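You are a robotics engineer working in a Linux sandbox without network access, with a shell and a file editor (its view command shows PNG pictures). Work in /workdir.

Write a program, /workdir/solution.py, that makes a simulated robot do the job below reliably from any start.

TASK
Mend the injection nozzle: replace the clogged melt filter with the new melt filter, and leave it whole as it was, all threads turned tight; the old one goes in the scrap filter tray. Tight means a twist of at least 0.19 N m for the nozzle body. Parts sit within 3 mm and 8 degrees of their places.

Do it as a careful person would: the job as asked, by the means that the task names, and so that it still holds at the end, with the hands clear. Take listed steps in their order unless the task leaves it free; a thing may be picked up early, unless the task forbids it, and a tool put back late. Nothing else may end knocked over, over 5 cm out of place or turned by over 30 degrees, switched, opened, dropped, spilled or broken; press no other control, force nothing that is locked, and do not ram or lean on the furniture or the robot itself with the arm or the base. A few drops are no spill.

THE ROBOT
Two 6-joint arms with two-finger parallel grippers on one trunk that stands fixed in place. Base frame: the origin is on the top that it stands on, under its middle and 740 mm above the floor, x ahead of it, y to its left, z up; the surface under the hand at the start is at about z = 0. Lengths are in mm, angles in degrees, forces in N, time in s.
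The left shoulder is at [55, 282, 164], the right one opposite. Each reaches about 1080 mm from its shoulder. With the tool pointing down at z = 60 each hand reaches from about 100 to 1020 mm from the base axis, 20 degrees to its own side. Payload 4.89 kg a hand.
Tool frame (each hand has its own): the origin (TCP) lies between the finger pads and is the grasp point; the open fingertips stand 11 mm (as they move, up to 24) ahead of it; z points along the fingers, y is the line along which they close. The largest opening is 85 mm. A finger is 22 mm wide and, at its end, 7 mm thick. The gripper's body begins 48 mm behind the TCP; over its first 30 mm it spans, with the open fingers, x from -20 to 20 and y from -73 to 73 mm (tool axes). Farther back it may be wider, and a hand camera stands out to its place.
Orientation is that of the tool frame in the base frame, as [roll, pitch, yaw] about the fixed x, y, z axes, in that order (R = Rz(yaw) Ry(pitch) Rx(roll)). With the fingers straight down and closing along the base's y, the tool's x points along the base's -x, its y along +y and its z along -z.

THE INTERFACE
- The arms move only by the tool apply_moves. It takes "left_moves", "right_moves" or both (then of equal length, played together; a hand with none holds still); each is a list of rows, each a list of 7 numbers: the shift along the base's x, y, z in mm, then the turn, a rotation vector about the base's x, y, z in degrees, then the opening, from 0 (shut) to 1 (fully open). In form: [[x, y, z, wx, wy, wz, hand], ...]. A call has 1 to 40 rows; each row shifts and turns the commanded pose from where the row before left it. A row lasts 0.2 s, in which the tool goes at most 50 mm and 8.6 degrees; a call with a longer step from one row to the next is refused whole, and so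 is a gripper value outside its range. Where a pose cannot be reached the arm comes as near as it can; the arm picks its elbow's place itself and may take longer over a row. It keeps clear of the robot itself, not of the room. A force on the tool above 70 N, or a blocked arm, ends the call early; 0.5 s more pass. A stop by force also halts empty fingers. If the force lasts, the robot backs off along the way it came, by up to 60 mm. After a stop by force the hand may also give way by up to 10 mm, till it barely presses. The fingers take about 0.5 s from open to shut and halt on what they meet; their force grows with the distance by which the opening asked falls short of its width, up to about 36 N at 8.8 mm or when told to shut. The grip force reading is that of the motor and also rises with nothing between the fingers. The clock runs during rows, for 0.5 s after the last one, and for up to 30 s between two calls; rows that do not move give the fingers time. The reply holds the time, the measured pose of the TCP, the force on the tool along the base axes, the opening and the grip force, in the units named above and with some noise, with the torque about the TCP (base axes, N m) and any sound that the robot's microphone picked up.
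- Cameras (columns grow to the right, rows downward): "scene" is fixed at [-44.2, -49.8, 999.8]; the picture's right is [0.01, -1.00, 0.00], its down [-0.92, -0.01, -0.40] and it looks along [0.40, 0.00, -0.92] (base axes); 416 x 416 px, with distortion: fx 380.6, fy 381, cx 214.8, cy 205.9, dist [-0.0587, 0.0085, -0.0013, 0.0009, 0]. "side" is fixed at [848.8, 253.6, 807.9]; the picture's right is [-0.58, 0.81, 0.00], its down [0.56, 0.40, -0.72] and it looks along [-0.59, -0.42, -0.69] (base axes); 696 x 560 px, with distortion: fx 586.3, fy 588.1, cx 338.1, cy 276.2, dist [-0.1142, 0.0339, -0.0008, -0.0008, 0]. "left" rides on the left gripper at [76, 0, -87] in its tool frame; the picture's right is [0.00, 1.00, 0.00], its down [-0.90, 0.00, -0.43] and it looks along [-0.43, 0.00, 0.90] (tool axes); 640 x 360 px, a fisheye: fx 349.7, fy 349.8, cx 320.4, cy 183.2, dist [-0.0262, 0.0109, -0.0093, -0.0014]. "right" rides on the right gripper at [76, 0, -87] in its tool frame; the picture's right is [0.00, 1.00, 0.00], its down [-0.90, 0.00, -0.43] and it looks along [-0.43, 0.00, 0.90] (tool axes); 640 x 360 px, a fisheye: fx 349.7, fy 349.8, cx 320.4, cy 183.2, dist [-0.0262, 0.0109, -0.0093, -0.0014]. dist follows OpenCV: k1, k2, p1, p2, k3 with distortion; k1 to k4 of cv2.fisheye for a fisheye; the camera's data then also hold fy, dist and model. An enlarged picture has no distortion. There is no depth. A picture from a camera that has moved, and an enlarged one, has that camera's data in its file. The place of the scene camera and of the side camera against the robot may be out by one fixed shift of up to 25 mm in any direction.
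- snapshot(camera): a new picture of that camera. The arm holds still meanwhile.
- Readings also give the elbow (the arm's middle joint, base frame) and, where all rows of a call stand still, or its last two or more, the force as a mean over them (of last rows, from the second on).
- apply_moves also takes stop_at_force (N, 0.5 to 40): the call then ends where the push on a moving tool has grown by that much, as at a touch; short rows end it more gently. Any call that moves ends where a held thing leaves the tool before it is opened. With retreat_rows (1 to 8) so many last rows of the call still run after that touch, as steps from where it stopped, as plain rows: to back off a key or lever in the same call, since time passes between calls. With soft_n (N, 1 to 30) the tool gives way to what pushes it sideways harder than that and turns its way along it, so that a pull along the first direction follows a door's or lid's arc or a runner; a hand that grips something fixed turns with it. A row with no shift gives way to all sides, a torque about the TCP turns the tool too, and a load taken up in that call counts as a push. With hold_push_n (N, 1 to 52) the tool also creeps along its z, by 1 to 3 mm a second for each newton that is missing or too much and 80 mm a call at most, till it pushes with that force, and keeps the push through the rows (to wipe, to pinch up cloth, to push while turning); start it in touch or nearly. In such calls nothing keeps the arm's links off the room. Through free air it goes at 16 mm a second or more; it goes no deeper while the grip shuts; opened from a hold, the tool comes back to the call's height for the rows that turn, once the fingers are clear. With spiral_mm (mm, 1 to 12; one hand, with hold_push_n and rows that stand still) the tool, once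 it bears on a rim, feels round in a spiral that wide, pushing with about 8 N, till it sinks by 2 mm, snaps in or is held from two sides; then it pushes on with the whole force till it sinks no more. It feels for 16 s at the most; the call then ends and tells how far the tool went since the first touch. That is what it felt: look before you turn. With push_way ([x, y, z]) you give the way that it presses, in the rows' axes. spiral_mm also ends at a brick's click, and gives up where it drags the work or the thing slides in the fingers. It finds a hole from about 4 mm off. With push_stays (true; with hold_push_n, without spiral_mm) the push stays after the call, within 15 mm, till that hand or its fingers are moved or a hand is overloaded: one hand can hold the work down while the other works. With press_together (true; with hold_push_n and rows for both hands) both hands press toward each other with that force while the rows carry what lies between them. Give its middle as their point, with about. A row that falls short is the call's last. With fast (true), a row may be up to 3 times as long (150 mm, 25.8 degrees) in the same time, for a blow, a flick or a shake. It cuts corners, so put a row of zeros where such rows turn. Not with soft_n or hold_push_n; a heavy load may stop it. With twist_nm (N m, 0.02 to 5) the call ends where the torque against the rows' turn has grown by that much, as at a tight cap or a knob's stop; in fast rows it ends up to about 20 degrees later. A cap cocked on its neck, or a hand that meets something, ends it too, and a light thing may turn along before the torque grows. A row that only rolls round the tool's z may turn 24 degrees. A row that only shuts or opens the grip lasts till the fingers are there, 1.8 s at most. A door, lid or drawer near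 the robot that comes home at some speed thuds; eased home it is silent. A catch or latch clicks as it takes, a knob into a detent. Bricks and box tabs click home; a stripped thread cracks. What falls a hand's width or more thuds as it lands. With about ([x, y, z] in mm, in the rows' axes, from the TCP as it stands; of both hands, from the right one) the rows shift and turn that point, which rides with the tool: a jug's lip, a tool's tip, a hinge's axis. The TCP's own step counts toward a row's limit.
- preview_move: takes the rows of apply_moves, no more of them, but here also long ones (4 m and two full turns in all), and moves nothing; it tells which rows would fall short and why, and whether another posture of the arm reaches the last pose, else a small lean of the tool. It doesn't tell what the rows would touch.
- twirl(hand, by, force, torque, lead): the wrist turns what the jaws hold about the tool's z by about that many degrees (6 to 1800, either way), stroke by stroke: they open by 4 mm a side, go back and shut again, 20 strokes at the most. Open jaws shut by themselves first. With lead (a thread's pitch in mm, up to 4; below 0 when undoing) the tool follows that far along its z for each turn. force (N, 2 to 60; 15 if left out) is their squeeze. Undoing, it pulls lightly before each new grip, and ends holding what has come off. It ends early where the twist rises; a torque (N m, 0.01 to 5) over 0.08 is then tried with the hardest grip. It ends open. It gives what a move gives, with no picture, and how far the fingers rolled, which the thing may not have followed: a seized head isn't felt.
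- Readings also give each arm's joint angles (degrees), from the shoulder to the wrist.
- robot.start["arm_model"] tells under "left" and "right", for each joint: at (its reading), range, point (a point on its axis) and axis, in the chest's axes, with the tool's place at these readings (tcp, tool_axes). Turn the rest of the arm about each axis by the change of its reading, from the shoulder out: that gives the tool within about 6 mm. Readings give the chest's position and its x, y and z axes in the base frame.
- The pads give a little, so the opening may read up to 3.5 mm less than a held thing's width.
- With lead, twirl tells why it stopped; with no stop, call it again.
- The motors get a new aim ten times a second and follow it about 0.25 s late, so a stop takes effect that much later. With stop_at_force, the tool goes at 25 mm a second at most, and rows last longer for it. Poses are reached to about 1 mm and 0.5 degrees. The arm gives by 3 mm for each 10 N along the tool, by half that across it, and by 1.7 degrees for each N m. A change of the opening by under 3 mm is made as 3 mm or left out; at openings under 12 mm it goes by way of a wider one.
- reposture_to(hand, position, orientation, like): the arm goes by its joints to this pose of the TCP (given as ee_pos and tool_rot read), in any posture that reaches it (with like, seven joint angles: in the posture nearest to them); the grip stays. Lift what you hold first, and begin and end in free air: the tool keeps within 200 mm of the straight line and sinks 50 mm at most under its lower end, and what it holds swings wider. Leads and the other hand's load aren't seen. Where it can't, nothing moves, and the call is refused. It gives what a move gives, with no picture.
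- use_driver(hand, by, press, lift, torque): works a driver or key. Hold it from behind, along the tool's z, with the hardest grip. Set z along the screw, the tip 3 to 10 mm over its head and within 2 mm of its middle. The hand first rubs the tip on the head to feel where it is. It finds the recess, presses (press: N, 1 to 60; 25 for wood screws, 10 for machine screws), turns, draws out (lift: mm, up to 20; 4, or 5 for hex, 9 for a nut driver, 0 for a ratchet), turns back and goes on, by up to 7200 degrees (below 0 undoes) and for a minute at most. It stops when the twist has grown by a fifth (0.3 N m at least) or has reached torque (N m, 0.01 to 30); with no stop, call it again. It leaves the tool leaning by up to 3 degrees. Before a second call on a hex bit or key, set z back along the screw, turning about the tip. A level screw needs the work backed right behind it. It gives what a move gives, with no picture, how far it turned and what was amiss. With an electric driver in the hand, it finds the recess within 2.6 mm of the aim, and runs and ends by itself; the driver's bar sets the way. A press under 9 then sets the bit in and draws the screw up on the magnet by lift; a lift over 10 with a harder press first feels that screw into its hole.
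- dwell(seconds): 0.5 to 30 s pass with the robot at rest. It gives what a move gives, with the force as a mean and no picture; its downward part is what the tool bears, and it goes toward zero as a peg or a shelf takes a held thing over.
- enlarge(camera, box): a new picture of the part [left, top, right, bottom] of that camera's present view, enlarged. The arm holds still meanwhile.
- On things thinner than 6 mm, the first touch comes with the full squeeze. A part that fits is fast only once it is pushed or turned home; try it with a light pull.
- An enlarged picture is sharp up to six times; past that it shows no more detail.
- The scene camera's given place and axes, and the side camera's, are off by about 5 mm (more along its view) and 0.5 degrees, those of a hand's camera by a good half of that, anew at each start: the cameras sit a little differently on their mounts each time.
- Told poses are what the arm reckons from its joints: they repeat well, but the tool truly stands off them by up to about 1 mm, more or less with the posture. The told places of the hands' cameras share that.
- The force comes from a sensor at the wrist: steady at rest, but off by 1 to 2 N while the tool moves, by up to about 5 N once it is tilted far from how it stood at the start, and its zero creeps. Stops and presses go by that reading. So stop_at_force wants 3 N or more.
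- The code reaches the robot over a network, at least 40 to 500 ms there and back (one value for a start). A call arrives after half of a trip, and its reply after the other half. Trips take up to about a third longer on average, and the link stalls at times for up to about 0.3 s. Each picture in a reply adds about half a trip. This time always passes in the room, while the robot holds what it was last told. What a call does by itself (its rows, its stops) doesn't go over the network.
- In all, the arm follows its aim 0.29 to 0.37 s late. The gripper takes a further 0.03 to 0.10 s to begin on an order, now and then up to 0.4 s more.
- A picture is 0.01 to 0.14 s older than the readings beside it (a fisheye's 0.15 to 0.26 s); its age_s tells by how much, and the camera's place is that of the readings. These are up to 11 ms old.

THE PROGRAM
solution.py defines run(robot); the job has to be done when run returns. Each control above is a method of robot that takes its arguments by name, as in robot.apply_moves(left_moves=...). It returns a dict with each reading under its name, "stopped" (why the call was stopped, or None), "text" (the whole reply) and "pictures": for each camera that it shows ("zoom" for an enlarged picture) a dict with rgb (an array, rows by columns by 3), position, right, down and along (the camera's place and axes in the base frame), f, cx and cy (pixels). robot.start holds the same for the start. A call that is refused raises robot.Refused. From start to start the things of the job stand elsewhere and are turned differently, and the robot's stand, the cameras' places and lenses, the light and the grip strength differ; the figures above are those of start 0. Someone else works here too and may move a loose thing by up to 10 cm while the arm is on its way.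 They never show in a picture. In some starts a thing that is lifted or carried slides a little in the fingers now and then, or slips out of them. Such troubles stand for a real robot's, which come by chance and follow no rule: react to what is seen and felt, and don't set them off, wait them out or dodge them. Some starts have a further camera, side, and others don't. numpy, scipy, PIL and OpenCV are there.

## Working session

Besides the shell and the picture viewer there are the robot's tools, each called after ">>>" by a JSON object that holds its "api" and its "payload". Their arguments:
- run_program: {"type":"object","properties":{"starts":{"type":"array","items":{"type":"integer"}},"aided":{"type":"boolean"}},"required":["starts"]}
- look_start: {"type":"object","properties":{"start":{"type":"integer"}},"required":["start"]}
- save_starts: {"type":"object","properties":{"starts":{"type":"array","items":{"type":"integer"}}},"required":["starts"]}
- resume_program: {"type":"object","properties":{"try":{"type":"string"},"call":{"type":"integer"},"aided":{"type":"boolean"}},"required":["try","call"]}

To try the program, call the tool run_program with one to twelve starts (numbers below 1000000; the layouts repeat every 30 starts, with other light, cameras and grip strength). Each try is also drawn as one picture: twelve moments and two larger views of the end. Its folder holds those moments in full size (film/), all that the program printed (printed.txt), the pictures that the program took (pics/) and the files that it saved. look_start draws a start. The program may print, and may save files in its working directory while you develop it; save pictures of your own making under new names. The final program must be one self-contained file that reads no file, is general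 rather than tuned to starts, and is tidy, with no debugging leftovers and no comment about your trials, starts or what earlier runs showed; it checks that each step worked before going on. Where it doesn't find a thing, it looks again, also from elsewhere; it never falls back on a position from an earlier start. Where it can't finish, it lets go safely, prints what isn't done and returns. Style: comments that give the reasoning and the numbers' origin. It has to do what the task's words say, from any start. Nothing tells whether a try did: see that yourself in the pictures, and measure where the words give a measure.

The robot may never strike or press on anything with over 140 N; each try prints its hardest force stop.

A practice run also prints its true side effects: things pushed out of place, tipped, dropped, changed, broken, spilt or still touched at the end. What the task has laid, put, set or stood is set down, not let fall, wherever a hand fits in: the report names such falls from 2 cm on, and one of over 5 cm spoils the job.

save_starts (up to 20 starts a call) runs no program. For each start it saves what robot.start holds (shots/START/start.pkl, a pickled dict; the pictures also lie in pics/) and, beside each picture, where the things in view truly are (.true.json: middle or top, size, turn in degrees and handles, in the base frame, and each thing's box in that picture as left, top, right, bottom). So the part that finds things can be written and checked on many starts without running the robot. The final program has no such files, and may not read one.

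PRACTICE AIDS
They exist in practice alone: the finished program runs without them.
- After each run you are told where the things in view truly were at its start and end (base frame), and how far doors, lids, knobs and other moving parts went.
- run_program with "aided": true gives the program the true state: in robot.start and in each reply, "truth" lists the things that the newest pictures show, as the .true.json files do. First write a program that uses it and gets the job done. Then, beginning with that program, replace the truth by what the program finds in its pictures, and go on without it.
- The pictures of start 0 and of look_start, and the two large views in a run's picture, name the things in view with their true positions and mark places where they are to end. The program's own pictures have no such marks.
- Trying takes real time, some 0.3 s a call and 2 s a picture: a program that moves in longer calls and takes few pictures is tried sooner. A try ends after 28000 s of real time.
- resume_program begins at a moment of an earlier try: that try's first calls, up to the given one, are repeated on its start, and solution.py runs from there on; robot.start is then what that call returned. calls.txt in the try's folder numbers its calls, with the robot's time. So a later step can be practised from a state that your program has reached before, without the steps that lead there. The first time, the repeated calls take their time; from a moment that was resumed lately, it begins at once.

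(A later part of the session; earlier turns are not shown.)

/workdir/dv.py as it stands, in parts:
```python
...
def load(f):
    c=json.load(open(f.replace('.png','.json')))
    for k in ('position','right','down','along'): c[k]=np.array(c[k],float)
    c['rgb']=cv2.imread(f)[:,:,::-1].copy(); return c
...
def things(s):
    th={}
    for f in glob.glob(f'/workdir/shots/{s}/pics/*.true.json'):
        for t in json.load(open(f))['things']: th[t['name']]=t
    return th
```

View /workdir/v/m.png

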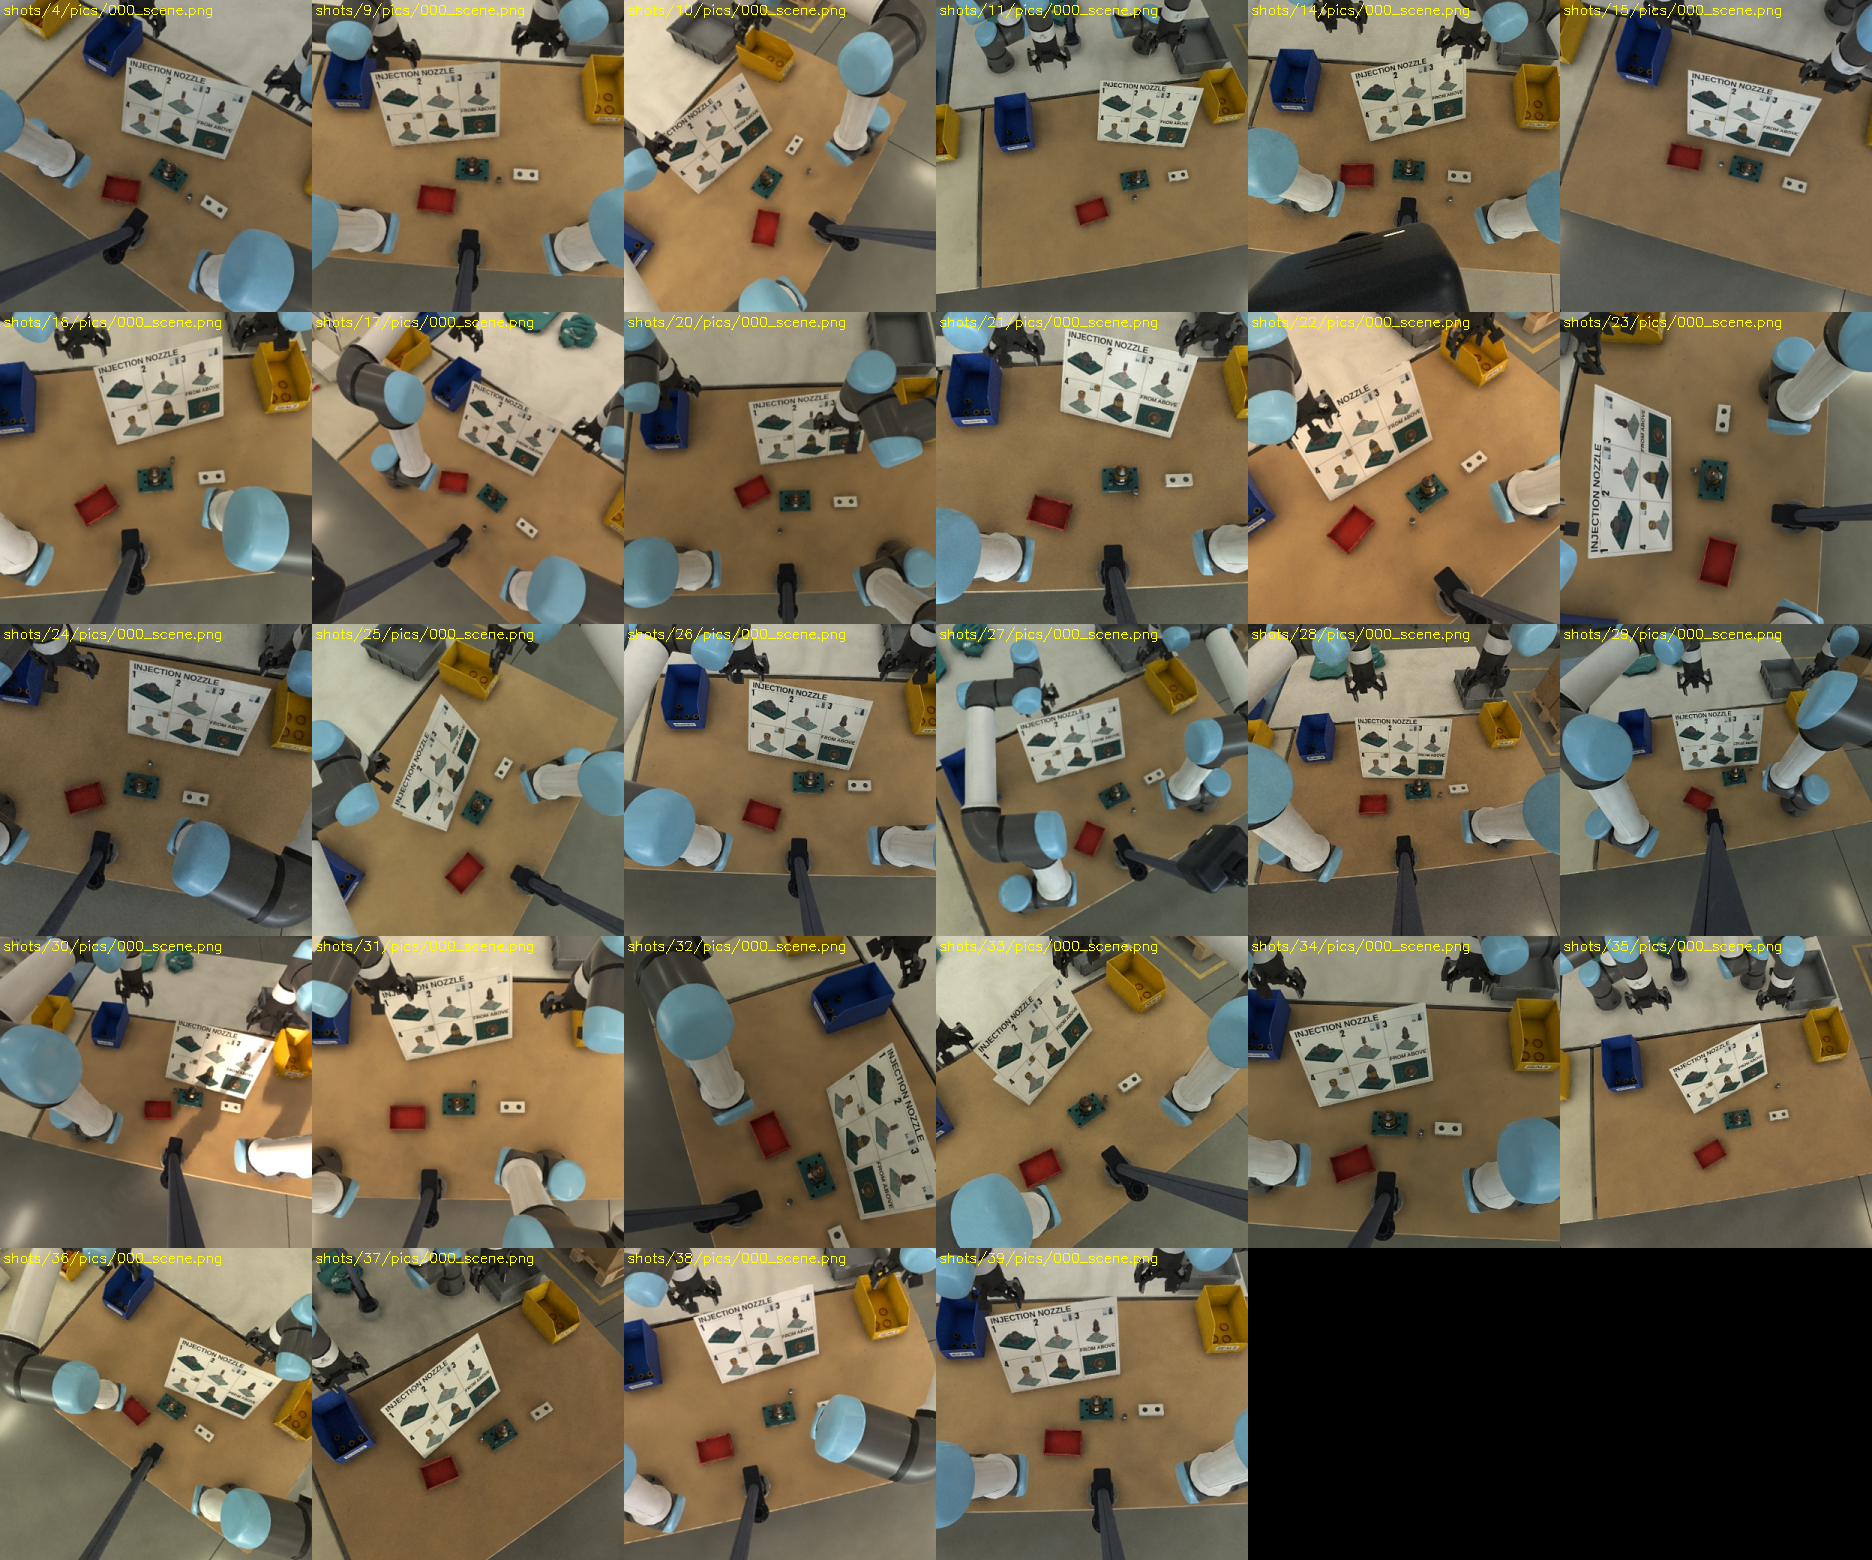

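```bash
cd /workdir && ls && cat lib0.py && cat dv.py && cat mont.py && cat summ.py
```

```text
dv.py
e1.py
e2.py
e3.py
e4.py
e5.py
e6.py
e7.py
g1.py
g2.py
lib0.py
mont.py
patch.py
pics
runs
shots
solution.py
start0
summ.py
v
import numpy as np, cv2, math, time, json
from scipy.spatial.transform import Rotation as Rot
np.set_printoptions(precision=2, suppress=True, linewidth=160)
def down(yaw):
    return Rot.from_euler('z',yaw,degrees=True).as_matrix()@np.diag([-1.,1,-1])
class Arm:
    def __init__(s,robot,side):
        s.robot=robot; s.side=side; s.take(robot.start); s.open=min(1,s.width/85.); s.cp=s.p.copy(); s.cR=s.R.copy()
    def take(s,r):
        s.r=r; k=s.side+'_'
        s.p=np.array(r[k+'ee_pos'],float); s.R=Rot.from_euler('xyz',r[k+'tool_rot'],degrees=True).as_matrix()
        s.F=np.array(r[k+'wrist_force']); s.T=np.array(r[k+'wrist_torque']); s.width=r[k+'width']; s.q=r[k+'joint angles']
    def show(s,tag):
        r=s.r;k=s.side+'_'
        print(f"{tag}: t={r['time']} p={s.p} rot={r[k+'tool_rot']} F={s.F} T={s.T} w={s.width} g={r[k+'grip_force']} q={s.q} stop={str(r['stopped'])[:90]}")
        extra=[l for l in r['text'].split('\n') if not l.startswith(('left_','right_','chest','time','right joints','left joints','stopped in'))]
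        if extra: print('    ',extra)
        if r.get('pictures'): print('    pics',list(r['pictures']))
    def rows(s,rows,tag='',**kw):
        r=s.robot.apply_moves(**{s.side+'_moves':[[float(x) for x in row] for row in rows]},**kw); s.take(r); s.open=rows[-1][6]; s.show(tag)
        for row in rows:
            s.cp=s.cp+row[:3]; s.cR=Rot.from_rotvec(row[3:6],degrees=True).as_matrix()@s.cR
        if r['stopped'] or 'hold_push_n' in kw or 'soft_n' in kw: s.cp=s.p.copy(); s.cR=s.R.copy()
        return r
    def go(s,p=None,R=None,op=None,step=40,astep=8,hold=0,tag='go',**kw):
        d=np.zeros(3) if p is None else np.array(p,float)-s.cp
        w=np.zeros(3) if R is None else Rot.from_matrix(R@s.cR.T).as_rotvec(degrees=True)
        op=s.open if op is None else op
        n=max(1,int(math.ceil(max(np.linalg.norm(d)/step,np.linalg.norm(w)/astep))))
        rows=[[*(d/n),*(w/n),op]]*n+[[0,0,0,0,0,0,op]]*hold
        while rows:
            r=s.rows(rows[:40],tag,**kw); rows=rows[40:]
            if r['stopped']: break
        return r
    def by(s,d,**kw): return s.go(s.cp+np.array(d,float),**kw)
    def grip(s,op,tag='grip'): return s.rows([[0,0,0,0,0,0,op]]*3,tag)
    def call(s,name,**kw):
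        r=getattr(s.robot,name)(**kw); s.take(r); s.show(name); s.cp=s.p.copy(); s.cR=s.R.copy(); s.open=min(1,s.width/85); return r
def truth(r,keys=('melt','nozzle b','heater')):
    t=r.get('truth')
    if t is None: return
    if isinstance(t,dict): t=t.get('things',t)
    for x in t:
        if any(k in x['name'] for k in keys): print('      T',x['name'],x.get('centre'),x.get('size'),x.get('yaw'),x.get('tilt'),x.get('foot_top_z'))
def proj(c,P):
    P=np.atleast_2d(np.array(P,float))-c['position']
    x=P@np.array(c['right']);y=P@np.array(c['down']);z=P@np.array(c['along'])
    m=c.get('model'); fy=c.get('fy',c['f'])
    if m=='fisheye':
        r=np.hypot(x,y);th=np.arctan2(r,z);k=c['dist']
        td=th*(1+k[0]*th**2+k[1]*th**4+k[2]*th**6+k[3]*th**8); sc=td/np.maximum(r,1e-9); a=x*sc;b=y*sc
    else:
        a=x/z;b=y/z
        if m=='radial':
            k1,k2,p1,p2,k3=c['dist'];r2=a*a+b*b;g=1+k1*r2+k2*r2**2+k3*r2**3
            a,b=a*g+2*p1*a*b+p2*(r2+2*a*a),b*g+p1*(r2+2*b*b)+2*p2*a*b
    return np.stack([c['f']*a+c['cx'],fy*b+c['cy']],1)
def zoom(robot,cam,c,P,half):
    u=proj(c,P)[0]; h=c['f']*half/np.linalg.norm(np.array(P)-c['position'])
    H,W=c['rgb'].shape[:2]
    box=[int(max(0,u[0]-h)),int(max(0,u[1]-h)),int(min(W,u[0]+h)),int(min(H,u[1]+h))]
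    r=robot.enlarge(camera=cam,box=box); print('zoom',cam,box,r['text']); truth(r); return r['pictures']['zoom']

def roll(A,deg,lead=0,step=8,tag='roll',op=None,hold=0,**kw):
    n=int(math.ceil(abs(deg)/step)); op=A.open if op is None else op
    return A.rows([[0,0,lead*deg/360/n,0,0,deg/n,op]]*n+[[0,0,0,0,0,0,op]]*hold,tag,**kw)
import json,cv2,numpy as np,glob,pickle
from lib0 import proj
from mont import mont
from scipy.optimize import least_squares
from scipy.spatial.transform import Rotation as Rot
def load(f):
    c=json.load(open(f.replace('.png','.json')))
    for k in ('position','right','down','along'): c[k]=np.array(c[k],float)
    c['rgb']=cv2.imread(f)[:,:,::-1].copy(); return c
def rectify(c,o,ex,ey,w,h,s=1):
    u,v=np.meshgrid((np.arange(int(w*s))+.5)/s,(np.arange(int(h*s))+.5)/s)
    P=np.array(o)+u[...,None]*np.array(ex)+v[...,None]*np.array(ey)
    q=proj(c,P.reshape(-1,3)).reshape(*u.shape,2).astype(np.float32)
    return cv2.remap(c['rgb'],q[...,0],q[...,1],cv2.INTER_CUBIC)
def things(s):
    th={}
    for f in glob.glob(f'/workdir/shots/{s}/pics/*.true.json'):
        for t in json.load(open(f))['things']: th[t['name']]=t
    return th
import sys,cv2,numpy as np
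def mont(files,out,cols=4,w=None,labels=None):
    ims=[cv2.imread(f) if isinstance(f,str) else f for f in files]
    if w: ims=[cv2.resize(i,(w,int(i.shape[0]*w/i.shape[1])),interpolation=cv2.INTER_AREA if w<i.shape[1] else cv2.INTER_CUBIC) for i in ims]
    H=max(i.shape[0] for i in ims);W=max(i.shape[1] for i in ims)
    rows=(len(ims)+cols-1)//cols
    M=np.zeros((rows*H,cols*W,3),np.uint8)
    for k,i in enumerate(ims):
        i=i.copy()
        lab=labels[k] if labels else (files[k][-28:] if isinstance(files[k],str) else str(k))
        cv2.putText(i,str(lab),(3,14),0,0.45,(0,255,255),1)
        M[k//cols*H:k//cols*H+i.shape[0],k%cols*W:k%cols*W+i.shape[1]]=i
    cv2.imwrite(out,M)
if __name__=='__main__':
    mont(sys.argv[4:],sys.argv[1],int(sys.argv[2]),int(sys.argv[3]) or None)
import json,pickle,glob,sys
for s in range(40):
    th={}
    for f in glob.glob(f'shots/{s}/pics/*.true.json'):
        for t in json.load(open(f))['things']:
            th[(t['name'],tuple(t.get('centre',t.get('top'))))]=t
    d=pickle.load(open(f'shots/{s}/start.pkl','rb'))
    print('==',s,list(d['pictures']),d['left_ee_pos'],d['right_ee_pos'],d['chest position'],d['pictures']['scene']['position'],d['pictures']['scene']['rgb'].shape)
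    oth=set()
    for (n,c),t in th.items():
        if any(k in n for k in ['filter','nozzle','heater','scrap']) : print('   ',n,c,t['size'],t['yaw'],t.get('foot_top_z'))
        else: oth.add(n)
    print('   ',oth)
```

```bash
cd /workdir && python3 summ.py | head -80; cat g1.py; cat shots/0/pics/000_scene.true.json | head -150
```

```text
== 0 ['scene', 'right', 'left', 'side'] [594.0, 266.3, 332.4] [619.3, -292.0, 323.6] [0.0, -0.1, 164.0] [-44.2 -49.8 999.8] (416, 416, 3)
    new melt filter (313.0, 41.0, 23.0) [18.0, 18.0, 46.0] -177.0 [0.0, 46.0]
    heater band (297.0, -40.0, 78.0) [43.0, 48.0, 32.0] -90.0 [62.0, 94.0]
    nozzle body (300.0, -40.0, 85.0) [41.0, 47.0, 90.0] -90.0 [40.0, 130.0]
    scrap (205.0, 104.0, 4.0) [118.0, 78.0] -79.0 None
    nozzle leaflet (468.0, -115.0, 133.0) [420.0, 193.0, 265.0] -96.0 [0.0, 265.0]
    {'parts bin', 'sealing ring', 'brass bush'}
== 1 ['scene', 'right', 'left', 'side'] [462.4, 106.8, 373.0] [603.4, -368.3, 321.3] [0.4, -0.0, 164.0] [-16.4  -4.3 963.9] (416, 416, 3)
    new melt filter (377.0, -147.0, 23.0) [18.0, 18.0, 46.0] -50.0 [0.0, 46.0]
    heater band (297.0, -90.0, 78.0) [43.0, 48.0, 32.0] -90.0 [62.0, 94.0]
    nozzle body (300.0, -90.0, 85.0) [41.0, 47.0, 90.0] -90.0 [40.0, 130.0]
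    scrap (248.0, 101.0, 4.0) [118.0, 78.0] -89.0 None
    nozzle leaflet (608.0, -67.0, 133.0) [420.0, 193.0, 265.0] -77.0 [0.0, 265.0]
    scrap filter tray (248.0, 101.0, 13.0) [130.0, 90.0, 25.0] -89.0 [0.0, 25.0]
    filter block (290.0, -290.0, 9.0) [90.0, 40.0, 18.0] -90.0 [0.0, 18.0]
    {'sealing ring', 'parts bin'}
== 2 ['scene', 'right', 'left', 'side'] [493.8, 266.5, 318.0] [463.8, -98.2, 374.5] [0.1, 0.1, 163.9] [ 28.8 193.4 959.6] (416, 416, 3)
    new melt filter (147.0, -33.0, 23.0) [18.0, 18.0, 46.0] 106.0 [0.0, 46.0]
    heater band (247.0, 10.0, 78.0) [43.0, 48.0, 32.0] -90.0 [62.0, 94.0]
    nozzle body (250.0, 10.0, 85.0) [41.0, 47.0, 90.0] -90.0 [40.0, 130.0]
    scrap (163.0, 179.0, 4.0) [118.0, 78.0] -86.0 None
    nozzle leaflet (452.0, 36.0, 133.0) [420.0, 193.0, 265.0] -100.0 [0.0, 265.0]
    filter block (240.0, -190.0, 9.0) [90.0, 40.0, 18.0] -90.0 [0.0, 18.0]
    {'parts bin', 'brass bush'}
== 3 ['scene', 'right', 'left', 'side'] [450.2, 150.1, 409.9] [582.5, -247.8, 354.3] [0.0, 0.0, 164.0] [ -23.7 -186.6  999.3] (416, 416, 3)
    new melt filter (238.0, -120.0, 23.0) [18.0, 18.0, 46.0] 147.0 [0.0, 46.0]
    heater band (247.0, -40.0, 78.0) [43.0, 48.0, 32.0] -90.0 [62.0, 94.0]
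    nozzle body (250.0, -40.0, 85.0) [41.0, 47.0, 90.0] -90.0 [40.0, 130.0]
    scrap (169.0, 213.0, 4.0) [118.0, 78.0] -100.0 None
    nozzle leaflet (553.0, -42.0, 133.0) [420.0, 193.0, 265.0] -71.0 [0.0, 265.0]
    {'parts bin'}
== 4 ['scene', 'right', 'left', 'side'] [490.3, 273.7, 370.6] [530.5, -183.8, 332.9] [-0.0, 0.0, 164.1] [-5.000e-01 -1.289e+02  9.981e+02] (416, 416, 3)
    new melt filter (218.0, -98.0, 23.0) [18.0, 18.0, 46.0] 108.0 [0.0, 46.0]
    heater band (247.0, 10.0, 78.0) [43.0, 48.0, 32.0] -90.0 [62.0, 94.0]
    nozzle body (250.0, 10.0, 85.0) [41.0, 47.0, 90.0] -90.0 [40.0, 130.0]
    scrap (105.0, 122.0, 4.0) [118.0, 78.0] -67.0 None
    nozzle leaflet (451.0, 94.0, 133.0) [420.0, 193.0, 265.0] -73.0 [0.0, 265.0]
    filter block (240.0, -190.0, 9.0) [90.0, 40.0, 18.0] -90.0 [0.0, 18.0]
    {'parts bin', 'sealing ring', 'brass bush'}
== 5 ['scene', 'right', 'left', 'side'] [568.4, 472.4, 405.3] [472.3, -50.4, 390.8] [0.1, -0.1, 164.0] [1184.3  145.1 1059.2] (416, 416, 3)
    new melt filter (719.0, 412.0, 23.0) [18.0, 18.0, 46.0] 17.0 [0.0, 46.0]
    heater band (853.0, 190.0, 78.0) [43.0, 48.0, 32.0] 90.0 [62.0, 94.0]
    nozzle body (850.0, 190.0, 85.0) [41.0, 47.0, 90.0] 90.0 [40.0, 130.0]
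    scrap (988.0, 38.0, 4.0) [118.0, 78.0] 112.0 None
    nozzle leaflet (626.0, 151.0, 133.0) [420.0, 193.0, 265.0] 110.0 [0.0, 265.0]
    {'sealing ring', 'parts bin'}
== 6 ['scene', 'right', 'left', 'side'] [596.6, 420.4, 313.1] [474.4, -11.7, 411.1] [0.0, 0.1, 164.1] [ 563.2  169.3 1051.6] (416, 416, 3)
    new melt filter (259.0, -18.0, 23.0) [18.0, 18.0, 46.0] -164.0 [0.0, 46.0]
    heater band (247.0, 60.0, 78.0) [43.0, 48.0, 32.0] -90.0 [62.0, 94.0]
    nozzle body (250.0, 60.0, 85.0) [41.0, 47.0, 90.0] -90.0 [40.0, 130.0]
    scrap (130.0, 190.0, 4.0) [118.0, 78.0] -98.0 None
    nozzle leaflet (454.0, -36.0, 133.0) [420.0, 193.0, 265.0] -77.0 [0.0, 265.0]
    {'brass bush', 'parts bin'}
== 7 ['scene', 'right', 'left', 'side'] [502.9, 248.1, 333.9] [467.4, -81.8, 344.0] [-0.1, 0.0, 164.0] [1063.2  137.3  948.5] (416, 416, 3)
    new melt filter (826.0, 111.0, 23.0) [18.0, 18.0, 46.0] 125.0 [0.0, 46.0]
    heater band (853.0, 190.0, 78.0) [43.0, 48.0, 32.0] 90.0 [62.0, 94.0]
    nozzle body (850.0, 190.0, 85.0) [41.0, 47.0, 90.0] 90.0 [40.0, 130.0]
    scrap (852.0, -90.0, 4.0) [118.0, 78.0] 81.0 None
    nozzle leaflet (639.0, 73.0, 133.0) [420.0, 193.0, 265.0] 101.0 [0.0, 265.0]
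    {'brass bush', 'parts bin'}
== 8 ['scene', 'right', 'left', 'side'] [560.5, -19.0, 317.0] [466.0, -583.1, 399.2] [-0.1, 0.1, 163.9] [-82.4  11.3 820.7] (416, 416, 3)
    new melt filter (324.0, -203.0, 23.0) [18.0, 18.0, 46.0] -57.0 [0.0, 46.0]
    heater band (247.0, -140.0, 78.0) [43.0, 48.0, 32.0] -90.0 [62.0, 94.0]
    nozzle body (250.0, -140.0, 85.0) [41.0, 47.0, 90.0] -90.0 [40.0, 130.0]
    scrap (171.0, 128.0, 4.0) [118.0, 78.0] -88.0 None
    nozzle leaflet (541.0, -141.0, 133.0) [420.0, 193.0, 265.0] -85.0 [0.0, 265.0]
    {'sealing ring', 'parts bin'}
== 9 ['scene', 'right', 'left', 'side'] [507.7, 239.5, 338.6] [539.7, -154.7, 380.4] [0.1, 0.1, 164.0] [  5.4 -31.  991.3] (416, 416, 3)
    new melt filter (260.0, -89.0, 23.0) [18.0, 18.0, 46.0] 106.0 [0.0, 46.0]
    heater band (297.0, 10.0, 78.0) [43.0, 48.0, 32.0] -90.0 [62.0, 94.0]
    nozzle body (300.0, 10.0, 85.0) [41.0, 47.0, 90.0] -90.0 [40.0, 130.0]
    scrap (178.0, 130.0, 4.0) [118.0, 78.0] -94.0 None
    nozzle leaflet (503.0, 136.0, 133.0) [420.0, 193.0, 265.0] -81.0 [0.0, 265.0]
    filter block (290.0, -190.0, 9.0) [90.0, 40.0, 18.0] -90.0 [0.0, 18.0]
    {'parts bin', 'brass bush'}
== 10 ['scene', 'right', 'left', 'side'] [541.8, 147.2, 318.1] [613.5, -426.8, 305.3] [0.1, 0.0, 164.2] [  84.   171.2 1013.8] (416, 416, 3)
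    new melt filter (176.0, -168.0, 23.0) [18.0, 18.0, 46.0] 156.0 [0.0, 46.0]
    heater band (297.0, -40.0, 78.0) [43.0, 48.0, 32.0] -90.0 [62.0, 94.0]
    nozzle body (300.0, -40.0, 85.0) [41.0, 47.0, 90.0] -90.0 [40.0, 130.0]
    scrap (200.0, 116.0, 4.0) [118.0, 78.0] -68.0 None
from dv import *
D='runs/010_start0/pics/'
V=[load(D+f'{n:03d}_zoom.png') for n in (20,26,31,36,41,46,50)]
# blobs near guesses
def blob(c,P,r=7):
    u=proj(c,P)[0]; s=c['f']/((np.array(P)-c['position'])@c['along']); h=int(r*s)
    x0,y0=int(u[0])-h,int(u[1])-h
    if x0<0 or y0<0: return None
    g=cv2.GaussianBlur(c['rgb'][y0:y0+2*h,x0:x0+2*h,1].astype(np.float32),(0,0),1)
    m=(g<0.5*(np.percentile(g,70)+np.percentile(g,15))).astype(np.uint8)
    cs,_=cv2.findContours(m,cv2.RETR_EXTERNAL,cv2.CHAIN_APPROX_NONE); k=max(cs,key=cv2.contourArea); M=cv2.moments(k)
    a=M['m00']/s/s
    return np.array([M['m10']/M['m00']+x0,M['m01']/M['m00']+y0]),a
def tip(c):
    P=[300,-40,130];u=proj(c,P)[0]; s=c['f']/((np.array(P)-c['position'])@c['along']); h=int(6*s);x0,y0=int(u[0])-h,int(u[1])-h
    g=c['rgb'][y0:y0+2*h,x0:x0+2*h,0].astype(np.float32)
    a=cv2.GaussianBlur(g,(0,0),.9*s)
    m=cv2.GaussianBlur(g,(0,0),4*s)
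    y,x=np.unravel_index(np.argmin(a/m),a.shape); return np.array([x+x0,y+y0])
def corr(c,x):
    B=np.stack([c['right'],c['down'],c['along']],1); d=dict(c); d['position']=c['position']+B@x[:3]
    B=B@Rot.from_rotvec(x[3:6],degrees=True).as_matrix(); d['right'],d['down'],d['along']=B.T; return d
X0=np.load('v/cal0.npy')
obs=[]
for i,c in enumerate(V):
    for sx in (-1,1):
        for sy in (-1,1):
            b=blob(corr(c,X0),[X0[6]+sx*X0[8],X0[7]+sy*X0[9],X0[10]],7.5)
            if b and 55<b[1]<85: obs.append((i,sx,sy,b[0]))
            print(round(b[1]),end=' ')
    obs.append((i,0,0,tip(corr(c,X0))))
def res(x):
    r=[]
    for i,sx,sy,u in obs:
        P=[x[6],x[7],130] if sx==0 else [x[6]+sx*x[8],x[7]+sy*x[9],x[10]]
        r+=list(proj(corr(V[i],x),P)[0]-u)
    return np.array(r)
s=least_squares(res,[0,0,0,0,0,0,300,-40,29,47,12],loss='soft_l1'); print(s.x, res(s.x).reshape(-1,2).round(1).tolist())
np.save('v/cal0.npy',s.x)
x=s.x
ims=[]
for i,z in ((4,14),(4,32),(1,14),(4,94),(4,122),(3,84)):
    im=rectify(corr(V[i],x),[x[6]-60,x[7]-60,z],[0,1,0],[1,0,0],120,120,5)[:,:,::-1].copy()
    for k in range(0,601,50):
        im[k%600,::4]=255; im[::4,k%600]=255
    ims.append(im)
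mont(ims,'v/m.png',3)
{"time_s": 0.0, "things": [{"name": "new melt filter", "centre": [313.0, 41.0, 23.0], "size": [18.0, 18.0, 46.0], "yaw": -177.0, "tilt": 0, "foot_top_z": [0.0, 46.0], "box": [178, 229, 186, 241]}, {"name": "heater band", "centre": [297.0, -40.0, 78.0], "size": [43.0, 48.0, 32.0], "yaw": -90.0, "tilt": 0, "foot_top_z": [62.0, 94.0], "box": [203, 225, 220, 244]}, {"name": "nozzle body", "centre": [300.0, -40.0, 85.0], "size": [41.0, 47.0, 90.0], "yaw": -90.0, "tilt": 0, "foot_top_z": [40.0, 130.0], "box": [204, 222, 219, 246]}, {"name": "scrap", "top": [205.0, 104.0, 4.0], "size": [118.0, 78.0], "yaw": -79.0}, {"name": "nozzle leaflet", "centre": [468.0, -115.0, 133.0], "size": [420.0, 193.0, 265.0], "yaw": -96.0, "tilt": 0, "foot_top_z": [0.0, 265.0], "box": [159, 110, 334, 226]}, {"name": "brass bush", "centre": [576.0, 440.0, 15.0], "size": [22.0, 22.0, 22.0], "yaw": 180.0, "tilt": 0, "foot_top_z": [4.0, 26.0], "box": [52, 149, 59, 157]}, {"name": "parts bin", "centre": [650.0, 480.0, 60.0], "size": [150.0, 240.0, 120.0], "yaw": -89.0, "tilt": 0, "foot_top_z": [0.0, 120.0], "box": [4, 80, 79, 169]}, {"name": "brass bush", "centre": [574.0, 479.0, 15.0], "size": [22.0, 22.0, 22.0], "yaw": 180.0, "tilt": 0, "foot_top_z": [4.0, 26.0], "box": [40, 150, 50, 157]}, {"name": "parts bin", "centre": [650.0, -560.0, 60.0], "size": [150.0, 240.0, 120.0], "yaw": -89.0, "tilt": 0, "foot_top_z": [0.0, 120.0], "box": [347, 81, 424, 171]}, {"name": "sealing ring", "centre": [591.0, -532.0, 8.0], "size": [41.0, 39.0, 7.0], "yaw": 180.0, "tilt": 0, "foot_top_z": [4.0, 11.0], "box": [370, 146, 379, 158]}, {"name": "brass bush", "centre": [574.0, 520.0, 15.0], "size": [22.0, 22.0, 22.0], "yaw": 180.0, "tilt": 0, "foot_top_z": [4.0, 26.0], "box": [26, 150, 37, 158]}, {"name":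 "brass bush", "centre": [626.0, 522.0, 15.0], "size": [22.0, 22.0, 22.0], "yaw": 180.0, "tilt": 0, "foot_top_z": [4.0, 26.0], "box": [30, 135, 40, 146]}, {"name": "sealing ring", "centre": [589.0, -586.0, 8.0], "size": [41.0, 39.0, 7.0], "yaw": 180.0, "tilt": 0, "foot_top_z": [4.0, 11.0], "box": [383, 147, 396, 159]}, {"name": "sealing ring", "centre": [649.0, -588.0, 8.0], "size": [41.0, 39.0, 7.0], "yaw": 180.0, "tilt": 0, "foot_top_z": [4.0, 11.0], "box": [380, 131, 393, 143]}]}Traceback (most recent call last):
  File "/workdir/summ.py", line 11, in <module>
    if any(k in n for k in ['filter','nozzle','heater','scrap']) : print('   ',n,c,t['size'],t['yaw'],t.get('foot_top_z'))
                                                                   ~~~~~^^^^^^^^^^^^^^^^^^^^^^^^^^^^^^^^^^^^^^^^^^^^^^^^^^
BrokenPipeError: [Errno 32] Broken pipe
```

```bash
cd /workdir && python3 - <<'E'
from dv import *
for s in range(40):
    th=things(s); d=pickle.load(open(f'shots/{s}/start.pkl','rb'))
    g=lambda n:(tuple(int(v) for v in th[n].get('centre',th[n].get('top'))[:2]),int(th[n]['yaw'])) if n in th else None
    print(s,'N',g('nozzle body'),'F',g('new melt filter'),'T',g('scrap'),'L',g('nozzle leaflet'),'cam',np.round(d['pictures']['scene']['position']).astype(int),'side' in d['pictures'], np.round(d['left_ee_pos']).astype(int),np.round(d['right_ee_pos']).astype(int))
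E
python3 mont.py v/m.png 5 400 $(for s in 0 1 2 3 4 5 6 7 8 9 10 11 12 13 14 15 16 17 18 19; do echo shots/$s/pics/000_scene.png; done)
```

```text
0 N ((300, -40), -90) F ((313, 41), -177) T ((205, 104), -79) L ((468, -115), -96) cam [ -44  -50 1000] True [594 266 332] [ 619 -292  324]
1 N ((300, -90), -90) F ((377, -147), -50) T ((248, 101), -89) L ((608, -67), -77) cam [-16  -4 964] True [462 107 373] [ 603 -368  321]
2 N ((250, 10), -90) F ((147, -33), 106) T ((163, 179), -86) L ((452, 36), -100) cam [ 29 193 960] True [494 266 318] [464 -98 374]
3 N ((250, -40), -90) F ((238, -120), 147) T ((169, 213), -100) L ((553, -42), -71) cam [ -24 -187  999] True [450 150 410] [ 582 -248  354]
4 N ((250, 10), -90) F ((218, -98), 108) T ((105, 122), -67) L ((451, 94), -73) cam [   0 -129  998] True [490 274 371] [ 530 -184  333]
5 N ((850, 190), 90) F ((719, 412), 17) T ((988, 38), 112) L ((626, 151), 110) cam [1184  145 1059] True [568 472 405] [472 -50 391]
6 N ((250, 60), -90) F ((259, -18), -164) T ((130, 190), -98) L ((454, -36), -77) cam [ 563  169 1052] True [597 420 313] [474 -12 411]
7 N ((850, 190), 90) F ((826, 111), 125) T ((852, -90), 81) L ((639, 73), 101) cam [1063  137  948] True [503 248 334] [467 -82 344]
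8 N ((250, -140), -90) F ((324, -203), -57) T ((171, 128), -88) L ((541, -141), -85) cam [-82  11 821] True [560 -19 317] [ 466 -583  399]
9 N ((300, 10), -90) F ((260, -89), 106) T ((178, 130), -94) L ((503, 136), -81) cam [  5 -31 991] True [508 240 339] [ 540 -155  380]
10 N ((300, -40), -90) F ((176, -168), 156) T ((200, 116), -68) L ((556, -71), -103) cam [  84  171 1014] True [542 147 318] [ 614 -427  305]
11 N ((850, 190), 90) F ((930, 169), -81) T ((958, -23), 100) L ((582, 279), 76) cam [1098  -15 1024] True [460 321 368] [466 -92 354]
12 N ((750, 190), 90) F ((834, 259), 36) T ((749, -64), 116) L ((474, 278), 102) cam [1040  116  991] True [488 276 399] [555 -80 361]
13 N ((850, 190), 90) F ((949, 191), 92) T ((1003, 43), 110) L ((681, 102), 84) cam [ 953   40 1094] True [568 452 378] [ 540 -149  345]
14 N ((200, 10), -90) F ((93, -154), 7) T ((162, 212), -85) L ((474, 15), -70) cam [ -88  -26 1018] True [512 231 405] [ 459 -121  385]
15 N ((850, 190), 90) F ((856, 92), 145) T ((869, -53), 94) L ((669, 132), 93) cam [936  83 997] True [600 304 339] [ 545 -131  344]
16 N ((250, -90), -90) F ((310, -158), 47) T ((177, 118), -61) L ((534, -149), -79) cam [ -35 -106  988] True [556  73 314] [ 456 -382  408]
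17 N ((250, 10), -90) F ((123, -48), -76) T ((196, 194), -57) L ((517, 146), -80) cam [  -9  -80 1054] True [630 465 332] [ 537 -161  327]
18 N ((200, -40), -90) F ((194, -137), 80) T ((66, 177), -62) L ((366, -1), -85) cam [-98  24 812] True [466  92 360] [ 593 -348  326]
19 N ((300, -140), -90) F ((276, -217), -90) T ((184, -16), -76) L ((558, -15), -74) cam [-114 -162 1372] True [561   3 360] [ 519 -615  331]
20 N ((300, -40), -90) F ((186, 22), -145) T ((342, 127), -64) L ((572, -104), -83) cam [ 213    5 1081] True [614 321 309] [ 450 -151  402]
21 N ((300, -40), -90) F ((246, -87), 1) T ((193, 197), -107) L ((608, -60), -107) cam [-27  45 970] True [511 232 362] [ 511 -233  381]
22 N ((300, -140), -90) F ((246, -37), -102) T ((347, 127), -75) L ((556, -81), -93) cam [ 20 128 963] True [467  86 378] [ 470 -396  352]
23 N ((250, -90), -90) F ((312, -108), 135) T ((209, 153), -98) L ((474, -59), -82) cam [ 220   60 1013] True [554  89 334] [ 488 -276  405]
24 N ((250, -90), -90) F ((336, -108), -170) T ((172, 103), -64) L ((524, -218), -92) cam [ 183 -168 1087] True [465  97 398] [ 570 -420  363]
25 N ((300, -140), -90) F ((222, -380), 105) T ((213, 97), -102) L ((494, -180), -78) cam [ 217   44 1006] True [561   1 319] [ 444 -526  363]
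26 N ((300, -40), -90) F ((291, -126), -14) T ((165, 137), -106) L ((488, -16), -100) cam [ 16  59 997] True [531 180 331] [ 495 -265  395]
27 N ((250, -90), -90) F ((150, -122), -4) T ((135, 96), -53) L ((523, -41), -102) cam [ -86  195 1359] True [558  57 383] [ 578 -432  345]
28 N ((300, -90), -90) F ((261, -190), -159) T ((250, 127), -93) L ((476, -37), -97) cam [-81  -8 821] True [554  86 355] [ 467 -310  410]
29 N ((250, -140), -90) F ((281, -237), -164) T ((156, 62), -126) L ((422, -89), -93) cam [-90 -12 815] True [560  -6 309] [ 526 -554  309]
30 N ((300, -40), -90) F ((313, 41), -177) T ((205, 104), -79) L ((468, -115), -96) cam [-87  15 818] True [535 261 327] [ 501 -252  308]
31 N ((300, -90), -90) F ((377, -146), -50) T ((248, 101), -89) L ((608, -67), -77) cam [ 238 -155 1011] True [556  72 347] [ 484 -369  402]
32 N ((250, 10), -90) F ((147, -33), 106) T ((163, 179), -86) L ((452, 36), -100) cam [ 102  -74 1046] True [564 355 406] [ 462 -108  400]
33 N ((250, -40), -90) F ((238, -120), 147) T ((169, 213), -100) L ((553, -42), -71) cam [-56 126 990] True [514 225 314] [ 518 -216  386]
34 N ((250, 10), -90) F ((218, -98), 108) T ((105, 122), -67) L ((451, 93), -73) cam [ -55  -66 1028] True [525 315 333] [ 524 -201  382]
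35 N ((850, 190), 90) F ((719, 412), 17) T ((988, 38), 112) L ((626, 151), 110) cam [1010   95 1113] True [456 384 306] [469 -74 406]
36 N ((250, 60), -90) F ((259, -18), -164) T ((130, 190), -98) L ((454, -36), -77) cam [ 138   43 1084] True [522 484 339] [554 -88 332]
37 N ((850, 190), 90) F ((826, 111), 125) T ((852, -90), 81) L ((639, 73), 101) cam [1016  -69 1024] True [484 352 393] [ 533 -174  336]
38 N ((250, -140), -90) F ((324, -202), -57) T ((171, 128), -88) L ((541, -140), -84) cam [  15 -126 1064] True [560  29 345] [ 469 -518  409]
39 N ((300, 10), -90) F ((260, -89), 106) T ((178, 130), -94) L ((503, 136), -81) cam [-28   2 980] True [491 271 351] [ 534 -171  360]
```

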